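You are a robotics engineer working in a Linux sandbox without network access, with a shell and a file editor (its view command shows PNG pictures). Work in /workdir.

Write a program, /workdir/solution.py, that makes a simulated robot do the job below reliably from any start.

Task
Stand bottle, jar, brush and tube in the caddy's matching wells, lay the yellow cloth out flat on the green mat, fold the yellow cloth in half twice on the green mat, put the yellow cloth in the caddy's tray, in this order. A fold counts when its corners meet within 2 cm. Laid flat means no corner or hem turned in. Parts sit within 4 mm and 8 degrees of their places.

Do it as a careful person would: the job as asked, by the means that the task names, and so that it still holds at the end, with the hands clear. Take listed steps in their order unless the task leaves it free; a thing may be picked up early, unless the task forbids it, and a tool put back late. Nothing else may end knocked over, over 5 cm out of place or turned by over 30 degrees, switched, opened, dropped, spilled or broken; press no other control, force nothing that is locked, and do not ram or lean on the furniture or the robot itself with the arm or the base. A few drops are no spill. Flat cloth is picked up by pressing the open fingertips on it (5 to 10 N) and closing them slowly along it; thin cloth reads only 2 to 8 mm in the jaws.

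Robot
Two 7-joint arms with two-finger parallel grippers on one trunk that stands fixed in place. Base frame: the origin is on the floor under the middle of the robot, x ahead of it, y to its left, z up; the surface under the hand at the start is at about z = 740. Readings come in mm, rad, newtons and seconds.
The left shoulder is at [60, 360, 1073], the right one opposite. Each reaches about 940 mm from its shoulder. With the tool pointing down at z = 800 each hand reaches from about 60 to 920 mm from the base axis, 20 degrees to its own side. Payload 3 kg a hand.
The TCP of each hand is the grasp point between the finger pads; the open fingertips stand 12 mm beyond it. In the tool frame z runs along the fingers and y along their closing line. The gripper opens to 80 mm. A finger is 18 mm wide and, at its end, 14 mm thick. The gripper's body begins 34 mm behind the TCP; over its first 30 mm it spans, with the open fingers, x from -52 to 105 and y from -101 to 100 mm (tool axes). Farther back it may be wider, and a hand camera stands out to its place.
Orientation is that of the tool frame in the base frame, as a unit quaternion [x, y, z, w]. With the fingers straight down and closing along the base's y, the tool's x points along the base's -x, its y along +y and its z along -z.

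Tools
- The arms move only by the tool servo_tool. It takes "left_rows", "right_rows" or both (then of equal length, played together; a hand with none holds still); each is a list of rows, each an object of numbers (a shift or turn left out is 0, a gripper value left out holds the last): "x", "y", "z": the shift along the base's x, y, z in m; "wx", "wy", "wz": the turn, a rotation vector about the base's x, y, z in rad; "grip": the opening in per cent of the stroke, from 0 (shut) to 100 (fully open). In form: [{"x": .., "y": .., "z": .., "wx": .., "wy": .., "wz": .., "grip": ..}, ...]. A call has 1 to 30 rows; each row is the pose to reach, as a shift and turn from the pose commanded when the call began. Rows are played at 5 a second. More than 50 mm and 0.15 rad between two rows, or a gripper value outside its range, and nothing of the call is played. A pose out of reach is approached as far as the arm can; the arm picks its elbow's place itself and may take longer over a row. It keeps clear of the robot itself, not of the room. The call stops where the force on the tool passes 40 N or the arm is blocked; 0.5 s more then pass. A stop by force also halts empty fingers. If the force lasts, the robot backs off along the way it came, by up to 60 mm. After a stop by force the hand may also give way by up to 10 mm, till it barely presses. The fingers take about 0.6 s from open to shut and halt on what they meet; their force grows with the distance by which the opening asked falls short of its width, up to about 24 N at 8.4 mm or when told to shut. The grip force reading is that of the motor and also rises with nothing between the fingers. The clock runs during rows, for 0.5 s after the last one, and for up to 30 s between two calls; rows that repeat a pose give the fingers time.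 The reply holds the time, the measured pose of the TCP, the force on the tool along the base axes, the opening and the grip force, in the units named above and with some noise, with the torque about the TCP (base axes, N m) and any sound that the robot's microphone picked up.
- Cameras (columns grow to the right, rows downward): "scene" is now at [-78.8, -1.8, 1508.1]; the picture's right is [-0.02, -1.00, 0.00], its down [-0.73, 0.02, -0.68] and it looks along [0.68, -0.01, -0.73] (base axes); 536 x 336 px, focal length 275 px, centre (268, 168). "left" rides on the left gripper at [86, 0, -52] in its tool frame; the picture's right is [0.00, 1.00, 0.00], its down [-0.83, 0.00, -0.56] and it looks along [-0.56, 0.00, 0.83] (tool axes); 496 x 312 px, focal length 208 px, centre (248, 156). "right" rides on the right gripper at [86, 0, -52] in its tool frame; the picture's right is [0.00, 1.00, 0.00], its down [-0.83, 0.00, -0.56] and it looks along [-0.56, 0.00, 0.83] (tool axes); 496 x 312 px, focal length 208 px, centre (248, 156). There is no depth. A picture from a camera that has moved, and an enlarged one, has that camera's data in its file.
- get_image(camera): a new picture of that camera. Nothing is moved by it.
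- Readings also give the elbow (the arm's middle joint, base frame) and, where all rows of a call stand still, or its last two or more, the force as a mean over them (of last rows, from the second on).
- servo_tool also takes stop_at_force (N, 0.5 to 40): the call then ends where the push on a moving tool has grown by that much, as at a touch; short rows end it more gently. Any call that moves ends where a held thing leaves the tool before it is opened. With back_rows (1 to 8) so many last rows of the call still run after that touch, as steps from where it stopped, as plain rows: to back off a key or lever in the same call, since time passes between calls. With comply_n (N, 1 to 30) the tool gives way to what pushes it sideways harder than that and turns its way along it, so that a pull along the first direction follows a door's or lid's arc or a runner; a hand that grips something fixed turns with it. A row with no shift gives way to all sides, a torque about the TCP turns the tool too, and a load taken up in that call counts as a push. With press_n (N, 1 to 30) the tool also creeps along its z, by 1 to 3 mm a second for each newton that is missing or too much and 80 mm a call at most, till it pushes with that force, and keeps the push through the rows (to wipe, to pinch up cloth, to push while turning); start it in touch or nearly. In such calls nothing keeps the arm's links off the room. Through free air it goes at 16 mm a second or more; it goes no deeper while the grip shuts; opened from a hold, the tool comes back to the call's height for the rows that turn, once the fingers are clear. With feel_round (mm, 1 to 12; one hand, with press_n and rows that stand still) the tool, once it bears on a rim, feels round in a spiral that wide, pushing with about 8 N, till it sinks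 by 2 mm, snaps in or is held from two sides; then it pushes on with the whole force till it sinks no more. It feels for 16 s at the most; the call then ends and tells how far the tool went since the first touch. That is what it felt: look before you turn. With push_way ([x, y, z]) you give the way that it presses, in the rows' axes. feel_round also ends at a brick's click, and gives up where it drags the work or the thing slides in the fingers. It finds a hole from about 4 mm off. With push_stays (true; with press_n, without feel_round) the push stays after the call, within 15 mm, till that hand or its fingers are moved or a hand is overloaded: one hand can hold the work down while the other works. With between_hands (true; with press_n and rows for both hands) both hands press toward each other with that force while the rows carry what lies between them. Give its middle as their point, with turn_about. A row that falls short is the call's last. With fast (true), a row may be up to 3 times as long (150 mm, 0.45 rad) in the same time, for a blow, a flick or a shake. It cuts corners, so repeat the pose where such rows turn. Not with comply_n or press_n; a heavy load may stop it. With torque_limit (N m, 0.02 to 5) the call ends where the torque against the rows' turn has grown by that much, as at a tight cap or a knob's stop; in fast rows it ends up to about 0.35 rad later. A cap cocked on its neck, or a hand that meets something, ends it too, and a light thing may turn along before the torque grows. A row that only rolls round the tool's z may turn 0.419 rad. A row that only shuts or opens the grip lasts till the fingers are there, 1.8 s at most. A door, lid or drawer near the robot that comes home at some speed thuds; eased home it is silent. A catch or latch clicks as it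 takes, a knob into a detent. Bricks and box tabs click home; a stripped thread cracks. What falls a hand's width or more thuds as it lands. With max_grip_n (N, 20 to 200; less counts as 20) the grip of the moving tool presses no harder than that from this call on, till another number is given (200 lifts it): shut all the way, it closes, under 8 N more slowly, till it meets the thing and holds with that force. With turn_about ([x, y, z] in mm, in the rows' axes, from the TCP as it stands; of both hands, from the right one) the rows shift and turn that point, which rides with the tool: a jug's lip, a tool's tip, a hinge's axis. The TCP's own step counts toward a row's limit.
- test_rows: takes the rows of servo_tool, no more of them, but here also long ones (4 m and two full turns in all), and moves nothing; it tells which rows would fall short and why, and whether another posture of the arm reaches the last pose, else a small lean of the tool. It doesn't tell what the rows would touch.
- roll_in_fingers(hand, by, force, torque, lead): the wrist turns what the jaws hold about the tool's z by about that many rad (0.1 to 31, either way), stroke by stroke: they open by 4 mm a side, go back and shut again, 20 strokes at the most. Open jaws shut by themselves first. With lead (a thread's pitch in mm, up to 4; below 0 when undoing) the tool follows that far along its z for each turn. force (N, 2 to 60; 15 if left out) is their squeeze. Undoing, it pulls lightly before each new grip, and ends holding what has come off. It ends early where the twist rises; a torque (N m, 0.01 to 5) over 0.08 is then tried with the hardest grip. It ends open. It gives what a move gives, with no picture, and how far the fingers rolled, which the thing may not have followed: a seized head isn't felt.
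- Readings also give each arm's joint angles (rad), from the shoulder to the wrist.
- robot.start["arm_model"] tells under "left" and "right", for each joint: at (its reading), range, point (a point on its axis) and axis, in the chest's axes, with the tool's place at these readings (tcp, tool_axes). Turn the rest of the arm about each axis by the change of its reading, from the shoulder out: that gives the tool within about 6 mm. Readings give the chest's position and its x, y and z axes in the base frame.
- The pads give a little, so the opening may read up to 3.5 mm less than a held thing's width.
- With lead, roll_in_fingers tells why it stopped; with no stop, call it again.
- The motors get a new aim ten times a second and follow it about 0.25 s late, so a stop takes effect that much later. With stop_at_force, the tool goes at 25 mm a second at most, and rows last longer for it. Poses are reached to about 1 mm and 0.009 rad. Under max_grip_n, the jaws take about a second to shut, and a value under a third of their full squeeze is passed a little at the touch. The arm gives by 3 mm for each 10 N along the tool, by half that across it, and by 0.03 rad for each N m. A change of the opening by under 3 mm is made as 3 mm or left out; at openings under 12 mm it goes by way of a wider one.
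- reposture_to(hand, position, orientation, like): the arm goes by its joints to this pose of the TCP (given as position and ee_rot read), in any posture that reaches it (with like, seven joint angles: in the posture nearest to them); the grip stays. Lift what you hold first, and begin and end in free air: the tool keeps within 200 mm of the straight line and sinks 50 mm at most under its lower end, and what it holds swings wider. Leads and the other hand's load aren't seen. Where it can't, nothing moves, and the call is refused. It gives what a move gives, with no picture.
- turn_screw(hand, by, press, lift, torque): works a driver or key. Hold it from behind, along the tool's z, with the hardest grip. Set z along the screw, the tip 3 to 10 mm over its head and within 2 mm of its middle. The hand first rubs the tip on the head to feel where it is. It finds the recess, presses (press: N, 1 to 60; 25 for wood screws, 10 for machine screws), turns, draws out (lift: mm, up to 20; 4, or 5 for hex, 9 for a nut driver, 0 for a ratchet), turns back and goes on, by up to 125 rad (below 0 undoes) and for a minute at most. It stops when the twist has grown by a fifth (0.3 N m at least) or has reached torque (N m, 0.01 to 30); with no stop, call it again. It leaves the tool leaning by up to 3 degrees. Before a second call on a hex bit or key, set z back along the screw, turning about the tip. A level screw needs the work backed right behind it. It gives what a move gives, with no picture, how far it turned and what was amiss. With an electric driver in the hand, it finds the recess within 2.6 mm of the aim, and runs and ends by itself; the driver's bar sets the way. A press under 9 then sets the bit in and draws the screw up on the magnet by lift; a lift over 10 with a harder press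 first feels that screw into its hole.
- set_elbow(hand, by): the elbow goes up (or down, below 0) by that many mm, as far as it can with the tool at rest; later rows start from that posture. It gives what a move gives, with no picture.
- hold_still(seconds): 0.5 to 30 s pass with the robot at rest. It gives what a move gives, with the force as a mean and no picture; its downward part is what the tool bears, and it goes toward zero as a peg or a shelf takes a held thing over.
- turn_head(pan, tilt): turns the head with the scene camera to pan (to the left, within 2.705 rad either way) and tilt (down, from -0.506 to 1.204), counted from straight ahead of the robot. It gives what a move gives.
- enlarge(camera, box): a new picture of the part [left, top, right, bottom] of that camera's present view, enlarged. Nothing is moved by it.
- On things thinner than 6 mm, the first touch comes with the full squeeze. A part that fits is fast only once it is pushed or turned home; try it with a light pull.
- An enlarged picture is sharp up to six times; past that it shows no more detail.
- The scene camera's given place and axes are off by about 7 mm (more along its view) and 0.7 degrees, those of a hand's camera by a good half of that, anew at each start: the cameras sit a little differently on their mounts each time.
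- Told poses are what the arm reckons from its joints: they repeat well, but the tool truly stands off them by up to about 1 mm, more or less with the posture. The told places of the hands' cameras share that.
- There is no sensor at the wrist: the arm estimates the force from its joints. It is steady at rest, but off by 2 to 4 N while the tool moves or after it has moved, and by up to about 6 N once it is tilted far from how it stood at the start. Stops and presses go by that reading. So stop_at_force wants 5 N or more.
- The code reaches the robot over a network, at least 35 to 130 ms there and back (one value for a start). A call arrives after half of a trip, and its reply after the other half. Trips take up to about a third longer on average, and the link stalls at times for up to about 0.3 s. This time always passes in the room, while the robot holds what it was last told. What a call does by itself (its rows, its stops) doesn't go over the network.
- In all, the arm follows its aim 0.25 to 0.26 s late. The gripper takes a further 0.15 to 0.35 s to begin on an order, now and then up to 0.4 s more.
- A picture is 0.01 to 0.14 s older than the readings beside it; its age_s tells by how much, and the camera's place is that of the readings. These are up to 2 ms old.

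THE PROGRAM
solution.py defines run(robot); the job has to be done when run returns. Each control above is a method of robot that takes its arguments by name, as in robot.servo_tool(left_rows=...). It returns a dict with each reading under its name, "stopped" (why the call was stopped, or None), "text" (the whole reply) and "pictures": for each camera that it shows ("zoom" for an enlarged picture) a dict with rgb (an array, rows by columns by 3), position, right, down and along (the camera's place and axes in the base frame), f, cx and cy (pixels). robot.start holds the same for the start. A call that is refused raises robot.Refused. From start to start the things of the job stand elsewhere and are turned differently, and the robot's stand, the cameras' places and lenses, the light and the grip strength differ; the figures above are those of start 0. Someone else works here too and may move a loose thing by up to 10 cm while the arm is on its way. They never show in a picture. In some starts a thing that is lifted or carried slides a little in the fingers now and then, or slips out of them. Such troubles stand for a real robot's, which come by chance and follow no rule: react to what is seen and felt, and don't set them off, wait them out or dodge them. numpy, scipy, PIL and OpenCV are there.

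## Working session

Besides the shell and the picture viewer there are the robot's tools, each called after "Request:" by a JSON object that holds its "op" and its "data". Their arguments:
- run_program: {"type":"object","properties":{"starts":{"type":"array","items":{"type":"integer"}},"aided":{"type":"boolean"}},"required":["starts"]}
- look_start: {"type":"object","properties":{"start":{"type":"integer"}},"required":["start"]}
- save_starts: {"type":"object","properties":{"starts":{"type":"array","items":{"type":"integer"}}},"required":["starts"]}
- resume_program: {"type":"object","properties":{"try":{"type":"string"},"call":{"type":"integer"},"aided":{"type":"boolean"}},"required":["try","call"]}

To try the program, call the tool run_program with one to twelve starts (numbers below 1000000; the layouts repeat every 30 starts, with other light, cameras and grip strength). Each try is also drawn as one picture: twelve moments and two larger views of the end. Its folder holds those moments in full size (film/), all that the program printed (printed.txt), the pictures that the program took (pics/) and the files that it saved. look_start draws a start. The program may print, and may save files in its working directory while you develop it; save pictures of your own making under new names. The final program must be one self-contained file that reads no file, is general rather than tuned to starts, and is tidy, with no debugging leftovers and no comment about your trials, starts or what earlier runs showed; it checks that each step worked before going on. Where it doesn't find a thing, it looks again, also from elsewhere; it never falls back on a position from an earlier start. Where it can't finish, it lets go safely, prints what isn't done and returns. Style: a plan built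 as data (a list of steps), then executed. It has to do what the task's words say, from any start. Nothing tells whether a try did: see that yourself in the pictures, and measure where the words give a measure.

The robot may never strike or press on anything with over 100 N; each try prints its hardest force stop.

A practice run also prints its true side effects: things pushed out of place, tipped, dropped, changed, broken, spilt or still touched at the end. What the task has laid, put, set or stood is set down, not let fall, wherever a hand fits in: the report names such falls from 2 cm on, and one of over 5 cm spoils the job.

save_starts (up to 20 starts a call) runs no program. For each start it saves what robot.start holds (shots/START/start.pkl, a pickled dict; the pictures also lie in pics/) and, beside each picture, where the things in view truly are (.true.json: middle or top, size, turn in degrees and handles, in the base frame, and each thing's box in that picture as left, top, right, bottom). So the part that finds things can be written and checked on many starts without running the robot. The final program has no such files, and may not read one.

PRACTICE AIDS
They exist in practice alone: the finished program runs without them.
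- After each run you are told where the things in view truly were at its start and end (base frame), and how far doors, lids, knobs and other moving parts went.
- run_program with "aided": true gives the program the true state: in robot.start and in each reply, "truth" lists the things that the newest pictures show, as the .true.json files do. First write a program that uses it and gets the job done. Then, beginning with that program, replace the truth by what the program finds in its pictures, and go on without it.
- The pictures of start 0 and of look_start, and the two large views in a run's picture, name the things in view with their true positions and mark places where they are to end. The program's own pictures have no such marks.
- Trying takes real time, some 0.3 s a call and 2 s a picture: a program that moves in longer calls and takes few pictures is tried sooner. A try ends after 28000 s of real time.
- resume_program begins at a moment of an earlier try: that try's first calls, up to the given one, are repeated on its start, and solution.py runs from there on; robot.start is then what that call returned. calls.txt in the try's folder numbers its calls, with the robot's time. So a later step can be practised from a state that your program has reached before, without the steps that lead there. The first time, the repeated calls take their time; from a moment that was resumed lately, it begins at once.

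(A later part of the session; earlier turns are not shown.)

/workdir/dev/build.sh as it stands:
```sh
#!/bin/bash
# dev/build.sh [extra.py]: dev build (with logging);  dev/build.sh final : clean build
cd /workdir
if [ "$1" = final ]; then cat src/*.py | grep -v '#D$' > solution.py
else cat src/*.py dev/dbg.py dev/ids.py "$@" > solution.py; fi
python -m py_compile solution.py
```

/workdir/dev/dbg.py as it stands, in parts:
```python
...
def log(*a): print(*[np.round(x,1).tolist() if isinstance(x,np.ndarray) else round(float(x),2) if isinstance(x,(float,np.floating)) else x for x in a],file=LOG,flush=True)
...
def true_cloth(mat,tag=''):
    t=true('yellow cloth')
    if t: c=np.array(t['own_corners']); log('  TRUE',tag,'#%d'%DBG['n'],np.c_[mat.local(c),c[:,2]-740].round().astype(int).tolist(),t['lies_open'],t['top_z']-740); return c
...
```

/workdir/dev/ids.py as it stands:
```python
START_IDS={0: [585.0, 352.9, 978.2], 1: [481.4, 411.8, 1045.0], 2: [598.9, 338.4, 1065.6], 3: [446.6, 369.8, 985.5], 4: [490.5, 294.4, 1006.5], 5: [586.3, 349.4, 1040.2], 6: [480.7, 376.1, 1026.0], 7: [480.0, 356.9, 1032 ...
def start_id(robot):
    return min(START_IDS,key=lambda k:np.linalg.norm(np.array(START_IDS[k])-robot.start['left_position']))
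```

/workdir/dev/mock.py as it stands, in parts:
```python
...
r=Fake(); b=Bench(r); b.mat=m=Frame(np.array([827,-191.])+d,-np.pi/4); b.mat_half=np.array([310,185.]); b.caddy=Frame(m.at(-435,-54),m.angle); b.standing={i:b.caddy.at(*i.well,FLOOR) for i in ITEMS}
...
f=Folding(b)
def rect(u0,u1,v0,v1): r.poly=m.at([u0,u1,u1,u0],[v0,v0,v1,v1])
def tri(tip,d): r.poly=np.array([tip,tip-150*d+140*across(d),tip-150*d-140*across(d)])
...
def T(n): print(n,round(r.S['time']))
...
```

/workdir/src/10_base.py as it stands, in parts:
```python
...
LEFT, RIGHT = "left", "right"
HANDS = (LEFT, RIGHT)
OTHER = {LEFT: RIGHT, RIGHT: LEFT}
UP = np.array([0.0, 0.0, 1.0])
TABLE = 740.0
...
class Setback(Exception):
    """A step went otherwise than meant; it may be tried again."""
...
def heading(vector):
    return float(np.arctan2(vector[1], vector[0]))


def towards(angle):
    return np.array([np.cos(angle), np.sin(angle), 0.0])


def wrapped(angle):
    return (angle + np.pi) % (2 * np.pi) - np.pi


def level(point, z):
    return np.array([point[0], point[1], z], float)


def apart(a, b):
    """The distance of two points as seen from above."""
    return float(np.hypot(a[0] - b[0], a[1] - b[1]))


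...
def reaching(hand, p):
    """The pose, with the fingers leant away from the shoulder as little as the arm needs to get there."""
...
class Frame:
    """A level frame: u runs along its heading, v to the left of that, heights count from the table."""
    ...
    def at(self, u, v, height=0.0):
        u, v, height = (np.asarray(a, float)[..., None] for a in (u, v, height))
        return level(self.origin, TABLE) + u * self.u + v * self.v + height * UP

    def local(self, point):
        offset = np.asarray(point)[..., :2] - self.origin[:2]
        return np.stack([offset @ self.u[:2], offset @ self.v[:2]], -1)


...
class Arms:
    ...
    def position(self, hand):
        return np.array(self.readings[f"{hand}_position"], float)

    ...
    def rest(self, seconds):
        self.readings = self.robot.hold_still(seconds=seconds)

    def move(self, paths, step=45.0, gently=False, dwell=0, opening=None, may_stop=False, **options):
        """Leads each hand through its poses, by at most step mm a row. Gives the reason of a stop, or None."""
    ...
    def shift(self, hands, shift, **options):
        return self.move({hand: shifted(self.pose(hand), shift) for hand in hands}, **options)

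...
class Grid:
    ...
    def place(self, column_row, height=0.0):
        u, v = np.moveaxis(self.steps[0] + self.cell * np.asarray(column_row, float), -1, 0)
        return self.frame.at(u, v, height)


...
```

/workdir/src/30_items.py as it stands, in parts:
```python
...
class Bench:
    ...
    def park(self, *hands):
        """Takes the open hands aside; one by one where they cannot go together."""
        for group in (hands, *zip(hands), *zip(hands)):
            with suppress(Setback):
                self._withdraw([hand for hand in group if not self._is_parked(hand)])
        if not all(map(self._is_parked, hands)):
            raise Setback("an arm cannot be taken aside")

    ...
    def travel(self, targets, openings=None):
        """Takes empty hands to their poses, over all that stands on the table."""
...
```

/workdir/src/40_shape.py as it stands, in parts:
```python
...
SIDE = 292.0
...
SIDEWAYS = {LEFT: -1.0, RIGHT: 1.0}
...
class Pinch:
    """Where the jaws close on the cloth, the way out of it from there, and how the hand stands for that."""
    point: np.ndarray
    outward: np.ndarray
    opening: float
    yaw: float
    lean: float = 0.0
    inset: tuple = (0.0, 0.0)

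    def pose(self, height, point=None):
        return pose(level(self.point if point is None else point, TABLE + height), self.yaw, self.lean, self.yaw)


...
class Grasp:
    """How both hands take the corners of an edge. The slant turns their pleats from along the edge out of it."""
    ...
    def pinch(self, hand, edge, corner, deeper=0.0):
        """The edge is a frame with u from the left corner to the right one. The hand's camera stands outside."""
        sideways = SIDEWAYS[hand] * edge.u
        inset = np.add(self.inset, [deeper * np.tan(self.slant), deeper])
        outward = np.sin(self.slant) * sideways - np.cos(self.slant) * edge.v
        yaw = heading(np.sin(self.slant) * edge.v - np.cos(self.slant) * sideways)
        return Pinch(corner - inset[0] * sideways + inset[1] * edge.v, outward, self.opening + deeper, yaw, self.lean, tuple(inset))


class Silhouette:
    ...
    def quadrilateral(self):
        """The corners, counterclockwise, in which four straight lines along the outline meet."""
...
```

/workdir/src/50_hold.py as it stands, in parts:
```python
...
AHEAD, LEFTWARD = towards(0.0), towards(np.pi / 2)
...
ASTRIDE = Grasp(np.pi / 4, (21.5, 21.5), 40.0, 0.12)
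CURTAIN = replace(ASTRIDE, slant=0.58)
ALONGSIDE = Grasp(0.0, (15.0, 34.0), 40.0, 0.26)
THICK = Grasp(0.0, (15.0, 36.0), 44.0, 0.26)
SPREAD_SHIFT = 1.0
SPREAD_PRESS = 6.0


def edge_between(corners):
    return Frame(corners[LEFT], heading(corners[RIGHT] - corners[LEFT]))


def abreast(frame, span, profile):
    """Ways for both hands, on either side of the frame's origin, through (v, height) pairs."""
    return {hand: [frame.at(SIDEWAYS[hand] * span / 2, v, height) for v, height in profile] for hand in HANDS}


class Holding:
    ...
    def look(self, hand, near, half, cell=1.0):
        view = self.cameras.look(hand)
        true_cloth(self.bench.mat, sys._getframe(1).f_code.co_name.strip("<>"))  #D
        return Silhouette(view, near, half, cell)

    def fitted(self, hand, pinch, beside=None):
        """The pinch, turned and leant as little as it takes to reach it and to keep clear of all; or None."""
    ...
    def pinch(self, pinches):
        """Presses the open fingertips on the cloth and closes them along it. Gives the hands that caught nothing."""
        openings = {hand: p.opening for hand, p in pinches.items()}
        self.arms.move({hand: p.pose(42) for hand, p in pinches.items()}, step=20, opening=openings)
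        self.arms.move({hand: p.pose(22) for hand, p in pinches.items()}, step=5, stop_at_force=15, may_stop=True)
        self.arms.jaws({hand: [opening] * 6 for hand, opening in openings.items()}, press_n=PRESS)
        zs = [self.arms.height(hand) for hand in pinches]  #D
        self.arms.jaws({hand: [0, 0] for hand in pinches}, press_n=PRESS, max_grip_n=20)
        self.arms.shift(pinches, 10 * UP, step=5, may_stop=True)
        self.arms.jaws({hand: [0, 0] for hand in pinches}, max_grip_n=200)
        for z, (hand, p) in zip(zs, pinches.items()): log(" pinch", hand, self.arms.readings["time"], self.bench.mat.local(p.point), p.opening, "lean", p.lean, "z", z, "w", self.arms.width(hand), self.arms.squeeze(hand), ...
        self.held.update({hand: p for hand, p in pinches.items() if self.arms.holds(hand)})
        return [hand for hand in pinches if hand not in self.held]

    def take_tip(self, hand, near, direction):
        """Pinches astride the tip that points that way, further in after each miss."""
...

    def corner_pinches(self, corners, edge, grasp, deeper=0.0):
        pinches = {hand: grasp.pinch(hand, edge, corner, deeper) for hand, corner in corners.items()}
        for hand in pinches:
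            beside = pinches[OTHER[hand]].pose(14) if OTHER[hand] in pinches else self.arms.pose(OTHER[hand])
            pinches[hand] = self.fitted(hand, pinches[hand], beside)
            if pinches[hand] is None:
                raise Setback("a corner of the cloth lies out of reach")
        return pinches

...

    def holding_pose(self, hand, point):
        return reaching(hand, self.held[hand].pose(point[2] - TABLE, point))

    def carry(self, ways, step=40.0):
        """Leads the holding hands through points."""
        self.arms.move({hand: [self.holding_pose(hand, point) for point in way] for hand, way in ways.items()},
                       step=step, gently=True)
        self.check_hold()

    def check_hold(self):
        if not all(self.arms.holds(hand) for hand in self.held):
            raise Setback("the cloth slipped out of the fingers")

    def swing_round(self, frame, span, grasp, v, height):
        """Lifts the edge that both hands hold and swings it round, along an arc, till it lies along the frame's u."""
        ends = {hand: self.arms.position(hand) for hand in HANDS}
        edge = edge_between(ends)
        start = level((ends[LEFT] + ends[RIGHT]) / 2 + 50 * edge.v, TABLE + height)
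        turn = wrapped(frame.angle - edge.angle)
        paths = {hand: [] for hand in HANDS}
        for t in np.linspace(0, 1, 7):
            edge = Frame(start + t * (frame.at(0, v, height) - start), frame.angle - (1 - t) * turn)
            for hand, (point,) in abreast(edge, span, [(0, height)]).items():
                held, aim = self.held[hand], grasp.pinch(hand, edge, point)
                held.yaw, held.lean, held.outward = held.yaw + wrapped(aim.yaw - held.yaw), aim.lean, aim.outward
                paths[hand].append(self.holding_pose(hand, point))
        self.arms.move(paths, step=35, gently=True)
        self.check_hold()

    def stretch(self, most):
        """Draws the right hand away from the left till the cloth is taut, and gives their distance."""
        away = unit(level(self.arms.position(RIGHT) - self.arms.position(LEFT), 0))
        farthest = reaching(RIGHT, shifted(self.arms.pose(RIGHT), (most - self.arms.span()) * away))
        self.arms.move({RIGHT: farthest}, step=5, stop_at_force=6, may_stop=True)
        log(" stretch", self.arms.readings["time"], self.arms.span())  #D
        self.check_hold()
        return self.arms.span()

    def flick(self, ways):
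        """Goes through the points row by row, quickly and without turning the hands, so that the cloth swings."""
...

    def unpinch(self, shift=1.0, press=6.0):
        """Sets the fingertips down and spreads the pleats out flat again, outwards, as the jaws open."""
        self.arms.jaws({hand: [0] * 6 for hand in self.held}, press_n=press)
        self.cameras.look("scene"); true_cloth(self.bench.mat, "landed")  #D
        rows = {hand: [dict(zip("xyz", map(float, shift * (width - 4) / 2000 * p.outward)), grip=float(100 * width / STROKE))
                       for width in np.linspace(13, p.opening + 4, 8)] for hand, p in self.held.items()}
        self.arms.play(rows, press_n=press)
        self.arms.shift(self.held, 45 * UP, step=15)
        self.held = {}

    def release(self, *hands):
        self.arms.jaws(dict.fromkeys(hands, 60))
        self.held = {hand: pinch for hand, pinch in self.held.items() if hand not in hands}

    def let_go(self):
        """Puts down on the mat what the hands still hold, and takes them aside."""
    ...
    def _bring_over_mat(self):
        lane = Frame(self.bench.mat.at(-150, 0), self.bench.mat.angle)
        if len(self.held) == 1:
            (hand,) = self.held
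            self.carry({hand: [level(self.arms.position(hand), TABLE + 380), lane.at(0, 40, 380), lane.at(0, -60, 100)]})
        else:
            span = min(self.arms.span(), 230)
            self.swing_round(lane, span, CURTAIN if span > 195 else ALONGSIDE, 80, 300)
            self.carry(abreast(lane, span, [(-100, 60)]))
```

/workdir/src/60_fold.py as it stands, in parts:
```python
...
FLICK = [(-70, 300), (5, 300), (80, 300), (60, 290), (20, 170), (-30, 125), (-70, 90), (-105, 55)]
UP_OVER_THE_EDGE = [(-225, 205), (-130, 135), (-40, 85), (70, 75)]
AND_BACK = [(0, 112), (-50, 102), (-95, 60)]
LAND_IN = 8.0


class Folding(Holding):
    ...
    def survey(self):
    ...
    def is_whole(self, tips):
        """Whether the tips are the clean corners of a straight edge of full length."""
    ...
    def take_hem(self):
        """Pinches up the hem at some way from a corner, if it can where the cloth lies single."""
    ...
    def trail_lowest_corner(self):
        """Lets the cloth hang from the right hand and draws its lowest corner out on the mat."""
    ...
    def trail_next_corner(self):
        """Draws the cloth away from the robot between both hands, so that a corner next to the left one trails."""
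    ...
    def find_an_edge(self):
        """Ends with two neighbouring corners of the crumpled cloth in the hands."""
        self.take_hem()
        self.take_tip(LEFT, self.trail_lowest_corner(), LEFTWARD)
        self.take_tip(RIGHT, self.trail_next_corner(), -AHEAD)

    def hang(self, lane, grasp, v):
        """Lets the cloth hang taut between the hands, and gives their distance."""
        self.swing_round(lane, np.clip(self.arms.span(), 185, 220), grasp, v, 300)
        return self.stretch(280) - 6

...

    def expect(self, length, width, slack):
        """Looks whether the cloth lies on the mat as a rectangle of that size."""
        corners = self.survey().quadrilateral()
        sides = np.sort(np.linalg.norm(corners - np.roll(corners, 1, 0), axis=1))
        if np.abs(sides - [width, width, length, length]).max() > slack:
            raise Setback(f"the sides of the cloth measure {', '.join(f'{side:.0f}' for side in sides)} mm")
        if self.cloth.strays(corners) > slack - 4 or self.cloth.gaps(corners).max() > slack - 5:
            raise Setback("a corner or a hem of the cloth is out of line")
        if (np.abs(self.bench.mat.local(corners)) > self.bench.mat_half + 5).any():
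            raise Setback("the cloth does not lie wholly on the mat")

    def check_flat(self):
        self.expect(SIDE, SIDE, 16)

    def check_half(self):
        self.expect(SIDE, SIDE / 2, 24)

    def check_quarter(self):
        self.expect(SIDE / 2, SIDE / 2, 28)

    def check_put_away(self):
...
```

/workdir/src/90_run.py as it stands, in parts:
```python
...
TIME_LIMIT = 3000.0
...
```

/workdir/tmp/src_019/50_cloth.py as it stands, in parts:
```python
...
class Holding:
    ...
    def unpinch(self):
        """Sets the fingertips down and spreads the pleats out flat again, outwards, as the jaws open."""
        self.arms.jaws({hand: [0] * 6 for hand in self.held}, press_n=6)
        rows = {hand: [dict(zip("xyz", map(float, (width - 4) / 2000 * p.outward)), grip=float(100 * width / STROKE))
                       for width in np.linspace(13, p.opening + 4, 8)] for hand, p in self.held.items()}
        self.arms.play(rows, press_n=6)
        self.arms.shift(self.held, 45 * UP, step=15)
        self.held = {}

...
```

View /workdir/tmp/s.png

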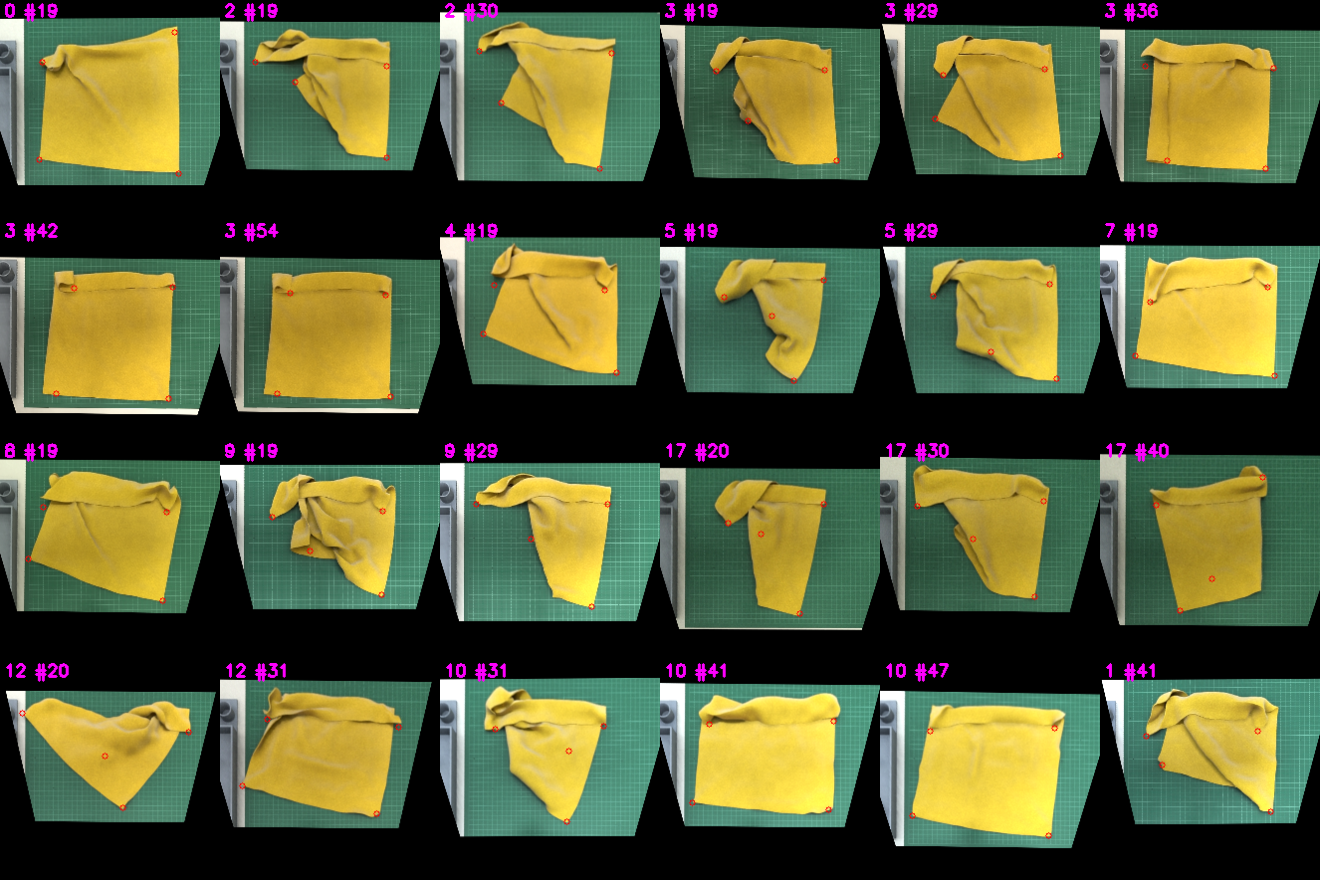

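```bash
cd /workdir && for s in 0 2 4 7 8; do echo == $s; awk '/DONE.*flat/{p=1} /ACT/{p=0} p' runs/022_start$s/log.txt | grep -v "whole\|changed by\|stretch\|TRUE survey" | awk '!(/released/&&seen++%2)' | sed 's/\.0\b//g; s/, /,/g' | cut -c1-150 | head -38; done
```

```text
== 0
DONE 179.6 lay the cloth out flat on the mat
  TRUE take_edge #27 [[-283,120,8],[3,133,5],[18,-151,10],[-269,-160,5]] 0.94 14
  TRUE take_edge #28 [[-283,120,8],[3,133,5],[18,-151,10],[-269,-160,5]] 0.94 14
 pinch left 193.3 [-248.1,-136.6] 40 lean 0.12 z 15 w 2.2 19.9 OK
 pinch right 193.3 [-4.4,-137.1] 40 lean 0.12 z 14.6 w 2.2 18.6 OK
  TRUE preedge #29 [[-256,-221,23],[33,-191,41],[14,-232,293],[-252,-245,303]] 0.12 303
  TRUE drawn #30 [[-243,-172,1],[50,-138,1],[12,66,73],[-252,49,78]] 0.8 78
  TRUE lower_corners #31 [[-241,-176,2],[49,-138,1],[14,-102,51],[-252,-115,64]] 0.54 64
  TRUE lower_corners #32 [[-241,-176,2],[49,-138,1],[14,-102,51],[-252,-116,64]] 0.54 64
 lower [-244.5,-171.9] [44.2,-141.3]
 excess 22.66
  TRUE lower_corners #33 [[-235,-189,2],[51,-137,1],[37,-133,37],[-225,-180,48]] 0.49 48
  TRUE lower_corners #34 [[-235,-189,2],[51,-137,1],[37,-133,37],[-226,-180,48]] 0.48 48
 lower [-239.5,-184.3] [46,-140.2]
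 excess 21.55
  TRUE landed #35 [[-229,-192,1],[53,-131,1],[33,-117,14],[-221,-184,20]] 0.5 20
  TRUE released #36 [[-243,-191,1],[44,-153,3],[40,-149,11],[-243,-197,7]] 0.51 13
 shape [[-249,-194],[46,-150],[25,-9],[-272,-48]] sides [298,142,299,148] stray 4 gaps [4,3,0,0] trueoff [6,4,141,146] meet [9,9,287,287,290,290] area
SETBACK 224.9 fold the cloth in half : the cloth does not lie wholly on the mat ['check_half','expect']
 shape [[-249,-194],[46,-150],[25,-9],[-272,-48]] sides [298,142,299,147] stray 5 gaps [4,3,0,0] trueoff [6,4,141,146] meet [9,9,287,287,290,290] area
SETBACK 226.5 lay the cloth out flat : the sides of the cloth measure 142,147,298,299 mm ['check_flat','expect']
DONE 408.2 lay the cloth out flat on the mat
== 2
DONE 323.2 lay the cloth out flat on the mat
  TRUE take_edge #44 [[-265,-154,8],[25,-158,5],[32,132,6],[-255,137,2]] 0.97 9
  TRUE take_edge #45 [[-265,-154,8],[25,-158,5],[32,132,6],[-255,137,2]] 0.97 9
 pinch left 338.9 [-245.3,-131.5] 40 lean 0.12 z 15.3 w 2 42.3 OK
 pinch right 338.9 [2.2,-136.4] 40 lean 0.12 z 15.7 w 2 41.5 OK
  TRUE preedge #46 [[-262,-244,287],[12,-233,306],[8,-236,18],[-277,-219,38]] 0.13 306
  TRUE drawn #47 [[-262,50,63],[9,58,83],[1,-168,5],[-291,-136,2]] 0.79 83
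  TRUE lower_corners #48 [[-263,-114,48],[11,-102,66],[-1,-174,5],[-290,-136,2]] 0.53 66
  TRUE lower_corners #49 [[-263,-114,47],[11,-102,67],[-1,-174,5],[-290,-136,2]] 0.53 67
 lower [-286.1,-137.6] [-0.8,-170.1]
 excess 7.68
  TRUE lower_corners #50 [[-279,-143,32],[-9,-164,51],[-6,-186,5],[-291,-136,1]] 0.46 51
  TRUE lower_corners #51 [[-279,-143,32],[-9,-164,51],[-6,-186,5],[-291,-136,1]] 0.46 51
 lower [-286.2,-136.5] [-2.6,-179.4]
 excess 7.55
  TRUE landed #52 [[-279,-134,4],[-11,-165,23],[-8,-185,4],[-295,-124,4]] 0.48 23
  TRUE released #53 [[-285,-149,10],[1,-193,7],[-1,-188,4],[-291,-132,1]] 0.5 16
 shape [[-293,-143],[3,-189],[30,-41],[-266,7]] sides [299,151,299,152] stray 5 gaps [2,3,5,5] trueoff [10,4,150,141] meet [7,20,287,289,295,298] area
DONE 371.6 fold the cloth in half
  TRUE take_edge #57 [[-285,-149,10],[1,-193,7],[-1,-188,4],[-291,-132,1]] 0.5 16
  TRUE take_edge #58 [[-285,-149,10],[1,-193,7],[-1,-188,4],[-291,-132,1]] 0.5 16
 pinch left 388.9 [-234.3,-27.3] 40 lean 0.26 z 16.9 w 2.3 23.2 OK
 pinch right 388.9 [-256.3,-135.7] 40 lean 0.26 z 17.3 w 2.9 42.2 OK
  TRUE preedge #59 [[-78,-239,273],[-117,-218,36],[-126,-221,32],[-117,-243,267]] 0.08 304
  TRUE drawn #60 [[-76,61,48],[-117,-137,1],[-127,-141,4],[-115,59,38]] 0.38 78
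  TRUE lower_corners #61 [[-78,-108,35],[-117,-140,1],[-128,-144,4],[-116,-112,28]] 0.27 65
  TRUE lower_corners #62 [[-78,-108,34],[-117,-140,1],[-128,-144,4],[-116,-112,28]] 0.27 65
 lower [-260.1,-121.8] [-116.1,-144.2]
  TRUE preedge #63 [[-78,-237,274],[-116,-219,35],[-124,-232,32],[-116,-242,268]] 0.08 305
  TRUE drawn #64 [[-77,60,48],[-120,-139,1],[-127,-141,6],[-115,59,38]] 0.39 78
  TRUE lower_corners #65 [[-79,-107,34],[-120,-140,1],[-127,-143,6],[-117,-112,28]] 0.26 65
  TRUE lower_corners #66 [[-79,-107,34],[-120,-140,1],[-127,-143,6],[-117,-112,28]] 0.26 65
 lower [-264.1,-121.4] [-119.6,-143.5]
  TRUE preedge #67 [[-78,-237,274],[-114,-218,35],[-121,-231,31],[-116,-242,268]] 0.07 305
  TRUE drawn #68 [[-76,61,48],[-118,-139,1],[-123,-141,7],[-115,59,39]] 0.39 78
  TRUE lower_corners #69 [[-78,-108,33],[-117,-140,1],[-123,-142,6],[-118,-112,28]] 0.26 65
  TRUE lower_corners #70 [[-78,-108,33],[-117,-140,1],[-123,-142,6],[-118,-112,28]] 0.26 65
 lower [-261.8,-122.5] [-115.8,-143]
== 4
DONE 210.9 lay the cloth out flat on the mat
  TRUE take_edge #34 [[-270,-159,5],[-256,133,1],[30,121,10],[21,-165,3]] 0.96 10
  TRUE take_edge #35 [[-270,-159,5],[-256,133,1],[30,121,10],[21,-165,3]] 0.96 10
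 pinch left 223.9 [-247,-138.3] 40 lean 0.12 z 14.6 w 2.3 21.5 OK
 pinch right 223.9 [0.1,-146] 40 lean 0.12 z 14.7 w 2.1 21.1 OK
  TRUE preedge #36 [[-259,-251,293],[-248,-212,36],[36,-200,53],[15,-242,274]] 0.15 295
  TRUE drawn #37 [[-259,46,69],[-241,-143,6],[50,-109,1],[16,59,46]] 0.74 72
  TRUE lower_corners #38 [[-258,-120,54],[-241,-145,5],[50,-108,1],[16,-111,35]] 0.5 57
  TRUE lower_corners #39 [[-258,-120,54],[-241,-145,5],[50,-108,1],[16,-111,35]] 0.5 57
 lower [-245.3,-141.7] [49.1,-111.8]
 excess 16.9
  TRUE lower_corners #40 [[-231,-155,38],[-239,-147,6],[50,-110,1],[41,-115,17]] 0.47 41
  TRUE lower_corners #41 [[-231,-154,38],[-239,-147,6],[50,-110,1],[41,-115,17]] 0.47 41
 lower [-244.2,-142.2] [50.1,-112.2]
 excess 16.79
  TRUE landed #42 [[-229,-145,11],[-230,-151,3],[52,-108,1],[43,-106,3]] 0.46 23
  TRUE released #43 [[-235,-165,10],[-237,-166,4],[53,-128,1],[45,-127,4]] 0.47 22
 shape [[-238,-164],[55,-129],[39,18],[-258,-21]] sides [295,149,300,144] stray 11 gaps [1,4,8,10] trueoff [2,2,145,146] meet [6,9,282,285,291,293] ar
DONE 256.5 fold the cloth in half
  TRUE take_edge #47 [[-235,-165,10],[-237,-166,4],[53,-128,1],[45,-127,4]] 0.47 22
  TRUE take_edge #48 [[-235,-165,10],[-237,-166,4],[53,-128,1],[45,-127,4]] 0.47 22
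 pinch left 270.8 [-221.9,-49.8] 40 lean 0.33 z 16.4 w 5.9 18.8 OK
 pinch right 270.8 [-206.8,-148] 40 lean 0.26 z 16.6 w 2.5 22.9 OK
TEXT 279.4 left hand out of reach,approached as far as the arm can: row 2 (row 2: the arm would meet the other arm; short by 4 mm and 0 rad)
SETBACK 279.4 fold the cloth in half : an arm fell short of its aim ['fold_again','double','draw_over_edge']
 shape [[-282,-126],[-102,-128],[-106,73],[-255,115]] sides [180,202,155,242] stray 44 gaps [54,5,1,13] trueoff [183,8,16,136] meet [51,52,134,173,184
SETBACK 295.2 fold the cloth in half : the sides of the cloth measure 155,180,202,242 mm ['check_half','expect']
 shape [[-281,-126],[-102,-128],[-106,74],[-255,115]] sides [180,202,155,242] stray 44 gaps [54,5,1,13] trueoff [183,8,16,136] meet [51,52,134,173,184
SETBACK 296.8 lay the cloth out flat : the sides of the cloth measure 155,180,202,242 mm ['check_flat','expect']
== 7
DONE 166.5 lay the cloth out flat on the mat
  TRUE take_edge #27 [[-291,131,1],[0,150,1],[25,-140,10],[-265,-155,6]] 0.97 10
  TRUE take_edge #28 [[-291,131,1],[0,150,1],[25,-140,10],[-265,-155,6]] 0.97 10
 pinch left 180.8 [-243.7,-133] 40 lean 0.12 z 15 w 2 43 OK
 pinch right 180.8 [4.4,-121.4] 40 lean 0.12 z 14.5 w 2.5 43.2 OK
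  TRUE preedge #29 [[-271,-216,21],[19,-203,29],[-7,-229,304],[-254,-247,299]] 0.13 304
  TRUE drawn #30 [[-242,-175,4],[50,-134,7],[-8,64,78],[-252,47,75]] 0.82 78
  TRUE lower_corners #31 [[-239,-185,6],[49,-129,7],[-7,-99,65],[-253,-117,61]] 0.53 65
  TRUE lower_corners #32 [[-239,-185,6],[49,-129,7],[-7,-99,64],[-253,-117,61]] 0.53 64
 lower [-242.8,-178.2] [45.5,-135.2]
  TRUE preedge #33 [[-250,-279,23],[22,-214,27],[-8,-228,305],[-252,-247,300]] 0.14 305
  TRUE drawn #34 [[-240,-175,5],[52,-134,7],[-9,64,78],[-252,47,74]] 0.82 78
  TRUE lower_corners #35 [[-238,-184,6],[50,-129,7],[-7,-99,65],[-252,-117,61]] 0.54 65
  TRUE lower_corners #36 [[-238,-184,6],[50,-129,7],[-7,-99,65],[-252,-117,61]] 0.54 65
 lower [-242.1,-181.1] [47.2,-135.2]
  TRUE preedge #37 [[-252,-275,22],[21,-223,25],[-7,-228,304],[-252,-247,300]] 0.14 304
  TRUE drawn #38 [[-241,-175,4],[51,-136,7],[-8,64,79],[-252,48,74]] 0.82 79
  TRUE lower_corners #39 [[-240,-183,6],[49,-131,7],[-7,-99,65],[-252,-117,61]] 0.53 65
  TRUE lower_corners #40 [[-240,-183,6],[49,-131,7],[-7,-99,65],[-252,-117,61]] 0.53 65
 lower [-243.2,-181] [46.5,-136.6]
SETBACK 227.5 fold the cloth in half : the lower half of the cloth does not come to lie straight ['fold_once','double']
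 shape [[-291,-136],[-34,-112],[-4,106],[-304,88]] sides [258,220,300,224] stray 19 gaps [5,1,17,10] trueoff [5,11,10,53] meet [172,212,266,287,305,36
SETBACK 242.4 lay the cloth out flat : the sides of the cloth measure 220,224,258,300 mm ['check_flat','expect']
== 8
DONE 157.9 lay the cloth out flat on the mat
  TRUE take_edge #26 [[-290,111,2],[3,146,1],[35,-139,10],[-244,-175,2]] 0.96 11
  TRUE take_edge #27 [[-290,111,2],[3,146,1],[35,-139,10],[-244,-175,2]] 0.96 11
 pinch left 172.1 [-230,-149.5] 40 lean 0.12 z 14.7 w 1.9 44.6 OK
 pinch right 172.1 [13.4,-122.7] 40 lean 0.12 z 14.9 w 2.4 43.7 OK
  TRUE preedge #28 [[-277,-233,55],[8,-218,50],[-7,-228,304],[-241,-249,273]] 0.15 304
  TRUE drawn #29 [[-277,-124,6],[19,-115,12],[-7,66,78],[-241,45,51]] 0.71 78
  TRUE lower_corners #30 [[-276,-127,6],[19,-116,12],[-7,-98,63],[-240,-120,34]] 0.46 63
  TRUE lower_corners #31 [[-276,-127,6],[19,-116,12],[-7,-98,63],[-240,-120,34]] 0.46 63
 lower [-274.8,-126.8] [18.8,-116.2]
 excess 21.18
  TRUE lower_corners #32 [[-276,-138,6],[18,-115,11],[-11,-106,48],[-244,-138,19]] 0.46 48
  TRUE lower_corners #33 [[-276,-138,6],[18,-115,11],[-11,-106,48],[-244,-138,19]] 0.46 48
 lower [-274.2,-136.2] [16.9,-115.1]
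 excess 19.35
  TRUE landed #34 [[-273,-139,7],[18,-114,8],[-13,-95,19],[-244,-139,8]] 0.48 19
  TRUE released #35 [[-272,-167,5],[17,-136,8],[13,-124,19],[-245,-167,6]] 0.51 19
 shape [[-273,-168],[19,-140],[10,5],[-289,-20]] sides [293,146,300,149] stray 10 gaps [2,4,0,13] trueoff [2,5,129,148] meet [16,27,262,265,289,291] a
DONE 203.3 fold the cloth in half
  TRUE take_edge #39 [[-272,-167,5],[17,-136,8],[13,-124,19],[-245,-167,6]] 0.51 19
  TRUE take_edge #40 [[-272,-167,5],[17,-136,8],[13,-124,19],[-245,-167,6]] 0.51 19
 pinch left 219.8 [-253.5,-47.7] 40 lean 0.26 z 16.6 w 3.4 43.6 OK
 pinch right 219.8 [-241.5,-150.6] 40 lean 0.26 z 15.7 w 3.6 43.8 OK
  TRUE preedge #41 [[-89,-233,272],[-96,-224,34],[-75,-200,49],[-85,-227,292]] 0.07 308
  TRUE drawn #42 [[-89,66,48],[-89,-146,1],[-55,-125,1],[-85,70,68]] 0.4 82
  TRUE lower_corners #43 [[-89,-103,31],[-89,-146,1],[-54,-124,1],[-85,-97,51]] 0.27 69
  TRUE lower_corners #44 [[-89,-103,31],[-89,-146,1],[-54,-124,1],[-85,-97,51]] 0.27 69
 lower [-215.4,-150.2] [-59.4,-131.2]
  TRUE preedge #45 [[-89,-231,271],[-93,-229,32],[-70,-218,47],[-85,-226,292]] 0.06 308
  TRUE drawn #46 [[-88,67,46],[-88,-144,1],[-52,-125,1],[-85,70,67]] 0.4 82
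  TRUE lower_corners #47 [[-90,-101,30],[-88,-144,1],[-51,-124,1],[-86,-96,52]] 0.27 70
  TRUE lower_corners #48 [[-90,-101,30],[-88,-144,1],[-51,-124,1],[-86,-96,52]] 0.27 70
 lower [-215,-150.2] [-55.7,-130.2]
  TRUE preedge #49 [[-89,-231,272],[-92,-230,33],[-68,-220,47],[-84,-226,292]] 0.06 308
  TRUE drawn #50 [[-87,66,48],[-88,-146,1],[-49,-125,1],[-84,70,68]] 0.4 83
  TRUE lower_corners #51 [[-90,-102,30],[-88,-146,1],[-50,-124,1],[-86,-98,51]] 0.27 70
  TRUE lower_corners #52 [[-90,-102,30],[-88,-146,1],[-50,-124,1],[-86,-98,51]] 0.27 70
 lower [-214.3,-149.4] [-54.3,-129]
```

```bash
cd /workdir && cp -r src tmp/src_022 && python - <<'E'
s=open('src/50_hold.py').read()
s=s.replace('''ALONGSIDE = Grasp(0.0, (15.0, 34.0), 40.0, 0.26)
THICK = Grasp(0.0, (15.0, 36.0), 44.0, 0.26)
SPREAD_SHIFT = 1.0
SPREAD_PRESS = 6.0
''','''CREASE_OPENING = 50.0
CREASE_INSET = 16.0
''')
a=s.index("    def corner_pinches("); b=s.index("    def holding_pose(")
s=s[:a]+'''    def fitted_together(self, pinches):
        pinches = dict(pinches)
        for hand in pinches:
            beside = pinches[OTHER[hand]].pose(14) if OTHER[hand] in pinches else self.arms.pose(OTHER[hand])
            pinches[hand] = self.fitted(hand, pinches[hand], beside)
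            if pinches[hand] is None:
                raise Setback("the cloth lies out of reach")
        return pinches

    def take(self, pinches, height, aim):
        """Hovers over the pinches, aims each of them anew from its picture and pinches; again after a miss."""
        for attempt in range(4):
            hovering = {hand: reaching(hand, p.pose(height)) for hand, p in self.fitted_together(pinches).items()}
            self.bench.travel(hovering, dict.fromkeys(pinches, 60))
            aimed = {hand: aim(hand, p, attempt) for hand, p in pinches.items()}
            if any(apart(aimed[hand].point, pinches[hand].point) > 35 for hand in aimed):
                raise Setback("the cloth is no longer where it lay")
            pinches = {hand: aimed[hand] for hand in self.pinch(self.fitted_together(aimed))}
            if not pinches:
                return
        raise Setback("the cloth could not be pinched up")

    def take_edge(self, corners):
        """Pinches astride both corners of an edge."""
        edge = edge_between(corners)

        def aim(hand, pinch, attempt):
            corner = self.look(hand, pinch.point + 30 * pinch.outward, 70, 0.5).corner(-edge.v, SIDEWAYS[hand] * edge.u)
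            return ASTRIDE.pinch(hand, edge, corner, 3 * attempt)

        self.take({hand: ASTRIDE.pinch(hand, edge, corner) for hand, corner in corners.items()}, 62, aim)

'''+s[b:]
a=s.index("    def swing_round("); b=s.index("    def stretch(")
s=s[:a]+'''    def lead(self, stations, span, step=35.0):
        """Leads the edge that both hands hold through stations: each a frame at the edge's middle and a height."""
        paths = {hand: [] for hand in HANDS}
        for edge, height in stations:
            for hand, (point,) in abreast(edge, span, [(0, height)]).items():
                held, aim = self.held[hand], CURTAIN.pinch(hand, edge, point)
                held.yaw, held.lean, held.outward = held.yaw + wrapped(aim.yaw - held.yaw), aim.lean, aim.outward
                paths[hand].append(self.holding_pose(hand, point))
        self.arms.move(paths, step=step, gently=True)
        self.check_hold()

    def swing_round(self, frame):
        """Lifts the edge that both hands hold and swings it round, along an arc, till it lies along the frame's u."""
        ends = {hand: self.arms.position(hand) for hand in HANDS}
        edge = edge_between(ends)
        start, turn = (ends[LEFT] + ends[RIGHT]) / 2 + 50 * edge.v, wrapped(frame.angle - edge.angle)
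        self.lead([(Frame(start + t * (frame.origin - start), edge.angle + t * turn), 300) for t in np.linspace(0, 1, 7)],
                  np.clip(self.arms.span(), 185, 220))

'''+s[b:]
s=s.replace('''            span = min(self.arms.span(), 230)
            self.swing_round(lane, span, CURTAIN if span > 195 else ALONGSIDE, 80, 300)
            self.carry(abreast(lane, span, [(-100, 60)]))
''','''            self.swing_round(Frame(lane.at(0, 80), lane.angle))
            self.carry(abreast(lane, self.arms.span(), [(-100, 60)]))
''')
s=s.replace('''    def release(self, *hands):''','''    def wipe_off(self, direction):
        """Opens the jaws and goes on, so that the rear finger lays the pleat over."""
        for way, opening in ((8, 16), (12, 40), (35, 40)):
            self.arms.move({hand: self.holding_pose(hand, self.arms.position(hand) + way * direction) for hand in self.held},
                           step=8, opening=dict.fromkeys(self.held, opening))
        self.arms.shift(self.held, 45 * UP, step=15)
        self.held = {}

    def release(self, *hands):''')
s=s.replace("def unpinch(self, shift=1.0, press=6.0):","def unpinch(self, press=6.0):").replace("map(float, shift * (width - 4) / 2000","map(float, (width - 4) / 2000")
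s=s.replace('''        for z, (hand, p) in zip(zs''','''        self.cameras.look("scene"); true_cloth(self.bench.mat, "pinched")  #D
        for z, (hand, p) in zip(zs''')
open('src/50_hold.py','w').write(s)

s=open('src/40_shape.py').read()
s=s.replace("    inset: tuple = (0.0, 0.0)\n","").replace(", self.lean, tuple(inset))",", self.lean)")
open('src/40_shape.py','w').write(s)

s=open('src/60_fold.py').read()
s=s.replace('''UP_OVER_THE_EDGE = [(-225, 205), (-130, 135), (-40, 85), (70, 75)]
AND_BACK = [(0, 112), (-50, 102), (-95, 60)]
LAND_IN = 8.0
''','''UP_OVER_THE_EDGE = [(-225, 100), (-150, 55), (-29, 22)]
''')
a=s.index("    def hang("); b=s.index("    def expect(")
s=s[:a]+'''    def hang(self, frame):
        """Lets the cloth hang taut between the hands, and gives their distance."""
        self.swing_round(frame)
        return self.stretch(280) - 6

    def trail_side(self):
        """Draws the held edge towards the caddy, so that the side at the right hand trails along the near side."""
        mat = self.bench.mat

        def station(u, turn, span):
            return Frame(mat.at(u, -150) - span / 2 * towards(mat.angle - turn), mat.angle - turn)

        span = self.hang(station(80, 0.7, 230))
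        self.arms.rest(1.0)
        self.cameras.look("scene"); true_cloth(self.bench.mat, "preside")  #D
        self.lead([(station(u, turn, span), height)
                   for u, turn, height in ((55, 0.75, 240), (-60, 1.05, 130), (-180, 1.3, 45), (-230, 1.35, 20))], span, 25)
        self.unpinch()
        self.flicks = 0

    def throw_flat(self, tips):
        """Takes an edge, swings the opposite one out and lets the cloth settle."""
        lane = self.lane(-125)
        self.flicks += 1
        self.take_edge(tips)
        span = self.hang(Frame(lane.at(0, -50), lane.angle))
        self.flick(abreast(lane, span, FLICK))
        self.carry(abreast(lane, span, [(-122, 20)]), step=20)
        self.unpinch()

    def lay_out(self):
        """Does what brings the cloth nearer to lying flat, from how it lies."""
        near, side = self.edge(-self.bench.mat.v), self.edge(-self.bench.mat.u)
        is_open = self.cloth.area > 0.4 * SIDE ** 2 and self.flicks < 5
        if is_open and 0 < self.flicks < 3 and self.is_whole(side):
            log("ACT side")  #D
            return self.throw_flat(side)
        if is_open and self.flicks < 2 and self.is_whole(near):
            log("ACT near")  #D
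            return self.throw_flat(near)
        self.flicks += 1
        if is_open and self.cloth.area > 0.8 * SIDE ** 2:
            log("ACT turn")  #D
            self.take_edge(near)
        else:
            log("ACT spread")  #D
            self.find_an_edge()
        return self.trail_side()

    def corners(self, cloth):
        """The corners, from the near one at the caddy's end on, counterclockwise."""
        corners = cloth.quadrilateral()
        return np.roll(corners, -np.argmin(corners @ (self.bench.mat.u + self.bench.mat.v)), 0)

    def fold_once(self):
        """Pinches up the middle of both sides, so that the halves hang back to back, and lays them down together."""
        lane = self.lane(-125)
        near_left, near_right, far_right, far_left = self.corners(self.cloth)
        middles = {LEFT: (near_left + far_left) / 2, RIGHT: (near_right + far_right) / 2}
        crease = edge_between(middles)

        def on_crease(hand, middle, attempt=0):
            inward = -SIDEWAYS[hand] * crease.u
            return Pinch(middle + CREASE_INSET * inward, crease.v, CREASE_OPENING + 5 * attempt, heading(inward))

        def aim(hand, pinch, attempt):
            cloth = self.look(hand, pinch.point, 200)
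            ends = [cloth.corner(sign * crease.v, SIDEWAYS[hand] * crease.u) for sign in (-1, 1)]
            return on_crease(hand, np.mean(ends, 0), attempt)

        self.take({hand: on_crease(hand, middle) for hand, middle in middles.items()}, 160, aim)
        span = self.arms.span()
        self.carry({hand: [level(self.arms.position(hand), TABLE + 175)] for hand in HANDS}, step=20)
        for hand, held in self.held.items():
            held.yaw, held.lean = held.yaw + wrapped(heading(-SIDEWAYS[hand] * lane.u) - held.yaw), 0.0
        self.carry(abreast(lane, span, [(UP_OVER_THE_EDGE[0][0], 175)]), step=25)
        self.cameras.look("scene"); true_cloth(self.bench.mat, "preedge")  #D
        self.carry(abreast(lane, span, UP_OVER_THE_EDGE), step=20)
        self.cameras.look("scene"); true_cloth(self.bench.mat, "drawn")  #D
        self.wipe_off(lane.v)

    def take_across(self, place, opening):
        """Pinches up a pleat across the folded cloth, at the place that a function finds from its corners."""
        def across_at(corners, attempt=0):
            edge = Frame(corners[0], heading(corners[1] - corners[0]))
            return Pinch(place(corners, edge), -edge.u, opening + 5 * attempt, heading(edge.v))

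        def aim(hand, pinch, attempt):
            self.arms.shift([hand], -45 * towards(pinch.yaw))
            return across_at(self.corners(self.look(hand, pinch.point, 200)), attempt)

        self.take({RIGHT: across_at(self.corners(self.cloth))}, 170, aim)
        held = self.held[RIGHT]
        held.yaw, held.outward = held.yaw + wrapped(heading(self.bench.mat.v) - held.yaw), -self.bench.mat.u

    def fold_again(self):
        """Pinches up the middle of the strip and draws both hanging halves down together, towards the caddy."""
        mat = self.bench.mat
        self.take_across(lambda corners, edge: edge.at(apart(*corners[:2]) / 2, edge.local(corners)[2:, 1].mean() / 2),
                         CREASE_OPENING)
        self.carry({RIGHT: [level(self.arms.position(RIGHT), TABLE + 180)]}, step=20)
        self.carry({RIGHT: [mat.at(50, -70, 180)]}, step=25)
        self.cameras.look("scene"); true_cloth(self.bench.mat, "prelay")  #D
        self.carry({RIGHT: [mat.at(u, -70, height) for u, height in ((25, 130), (-50, 70), (-140, 35), (-185, 26))]}, step=20)
        self.cameras.look("scene"); true_cloth(self.bench.mat, "drawn")  #D
        self.wipe_off(-mat.u)

    def put_away(self):
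        """Takes the packet by its back and draws it over the rim into the tray."""
        tray = self.bench.caddy
        self.take_across(lambda corners, edge: (corners[0] + corners[3]) / 2 + 38 * edge.u, 44.0)
        start = self.arms.position(RIGHT)
        self.carry({RIGHT: [level(start, TABLE + 30), tray.at(150, -10, 58), tray.at(20, -10, 58), tray.at(-42, -10, 32)]}, step=15)
        self.cameras.look("scene"); true_cloth(self.bench.mat, "drawn")  #D
        self.unpinch()

'''+s[b:]
open('src/60_fold.py','w').write(s)
E
cat > dev/mock_script.py <<'E'
DBG['bench']=b
b.park(*HANDS); rect(-80,80,-80,50); f.survey(); f.take_hem(); n=f.trail_lowest_corner(); tri(n-20*LEFTWARD,LEFTWARD); f.take_tip(LEFT,n,LEFTWARD); r.taut=330
n=f.trail_next_corner(); tri(n+20*AHEAD+20*LEFTWARD,-AHEAD); f.take_tip(RIGHT,n,-AHEAD); r.taut=240; f.trail_side(); T('spread')
rect(-265,27,-160,120); f.survey(); f.lay_out(); T('near'); rect(-271,21,-148,144); f.check_flat(); f.lay_out(); T('side'); f.flicks=3; f.survey(); r.taut=274; f.lay_out(); T('turn')
f.survey(); f.fold_once(); T('fold1'); rect(-271,21,-150,-4); f.check_half()
f.fold_again(); T('fold2'); rect(-210,-64,-143,3); f.check_quarter(); f.put_away(); T('tray'); rect(-508,-362,-127,19); f.check_put_away(); f.let_go()
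rect(-290,0,-148,142); f.survey(); f.take_edge(f.edge(-m.v)); f.swing_round(f.lane(-145)); f.let_go(); T('letgo2')
f.survey(); f.take_hem(); f.trail_lowest_corner(); f.let_go(); T('letgo1')
E
cat > dev/x_cloth.py <<'E'
ITEMS_TOO=False; TIME_LIMIT=380
def VARIANT(s):
    return {'SWING':s in(1,9),'CREASE_OPENING':[50.,40.,60.][s%3]}
E
dev/build.sh dev/x_cloth.py && for a in "0 0" "0 70" "-70 70"; do echo "-- $a"; python dev/mock.py $a 2>&1 | tail -22; done; grep SWING runs/022_start0/log.txt
```

```text
-- 0 0
  ! ['<module>', 'trail_side', 'lead', 'move'] gap 67 room 2 []
  ! ['<module>', 'trail_side', 'unpinch', 'shift', 'move'] gap 91 room -10 []
spread 71
near 102
side 135
  ! ['<module>', 'lay_out', 'trail_side', 'lead', 'move'] gap 100 room -9 []
  ! ['<module>', 'lay_out', 'trail_side', 'unpinch', 'shift', 'move'] gap 125 room -13 []
turn 165
  ! ['<module>', 'survey', 'park', '_withdraw', 'move'] gap 125 room -4 []
fold1 195
fold2 226
  ! ['<module>', 'put_away', 'unpinch', 'shift', 'move'] gap 122 room 2 []
tray 248
letgo2 283
letgo1 319
-- 0 70
  ! ['<module>', 'trail_side', 'lead', 'move'] gap 66 room 2 []
  ! ['<module>', 'trail_side', 'unpinch', 'shift', 'move'] gap 91 room -10 []
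spread 71
near 103
side 136
  ! ['<module>', 'lay_out', 'trail_side', 'lead', 'move'] gap 100 room -9 []
  ! ['<module>', 'lay_out', 'trail_side', 'unpinch', 'shift', 'move'] gap 125 room -13 []
turn 167
  ! ['<module>', 'survey', 'park', '_withdraw', 'move'] gap 125 room -4 []
fold1 197
fold2 227
  ! ['<module>', 'put_away', 'unpinch', 'shift', 'move'] gap 54 room 2 []
tray 250
letgo2 284
letgo1 320
-- -70 70
  ! ['<module>', 'trail_side', 'lead', 'move'] gap 66 room 2 []
  ! ['<module>', 'trail_side', 'unpinch', 'shift', 'move'] gap 91 room -10 []
spread 71
near 102
side 134
  ! ['<module>', 'lay_out', 'trail_side', 'lead', 'move'] gap 100 room -9 []
  ! ['<module>', 'lay_out', 'trail_side', 'unpinch', 'shift', 'move'] gap 125 room -13 []
turn 165
  ! ['<module>', 'survey', 'park', '_withdraw', 'move'] gap 125 room -4 []
fold1 195
fold2 225
  ! ['<module>', 'put_away', 'unpinch', 'shift', 'move'] gap 67 room 2 []
tray 248
letgo2 282
letgo1 319
VARIANT 0 {'SWING': True}
SWING t0 157.4
SWING None [132.0, 161.0] [32.0, 45.0]
SWING None [117.0, 139.0] [27.0, 37.0]
SWING None [100.0, 110.0] [25.0, 28.0]
SWING None [80.0, 77.0] [25.0, 26.0]
SWING None [67.0, 62.0] [26.0, 28.0]
SWING None [52.0, 50.0] [27.0, 31.0]
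SWING None [45.0, 49.0] [28.0, 31.0]
SWING None [41.0, 59.0] [28.0, 30.0]
SWING None [45.0, 74.0] [27.0, 28.0]
SWING None [59.0, 96.0] [25.0, 27.0]
```

```bash
cd /workdir && python - <<'E'
s=open('src/60_fold.py').read()
s=s.replace("mat.at(u, -150) - span / 2","mat.at(u, -138) - span / 2").replace("((55, 0.75, 240), (-60, 1.05, 130), (-180, 1.3, 45), (-230, 1.35, 20))","((55, 0.75, 240), (-60, 1.1, 130), (-175, 1.5, 45), (-222, 1.62, 20))").replace("tray.at(-42, -10, 32)","tray.at(-36, -10, 32)")
open('src/60_fold.py','w').write(s)
E
sed -i "s/'SWING':s in(1,9),//" dev/x_cloth.py; dev/build.sh dev/x_cloth.py && for a in "0 70" ; do echo "-- $a"; python dev/mock.py $a 2>&1 | tail -22; done
```

```text
-- 0 70
  ! ['<module>', 'trail_side', 'unpinch', 'shift', 'move'] gap 91 room 0 []
spread 71
near 103
side 136
turn 167
fold1 197
fold2 228
tray 250
letgo2 284
letgo1 321
```

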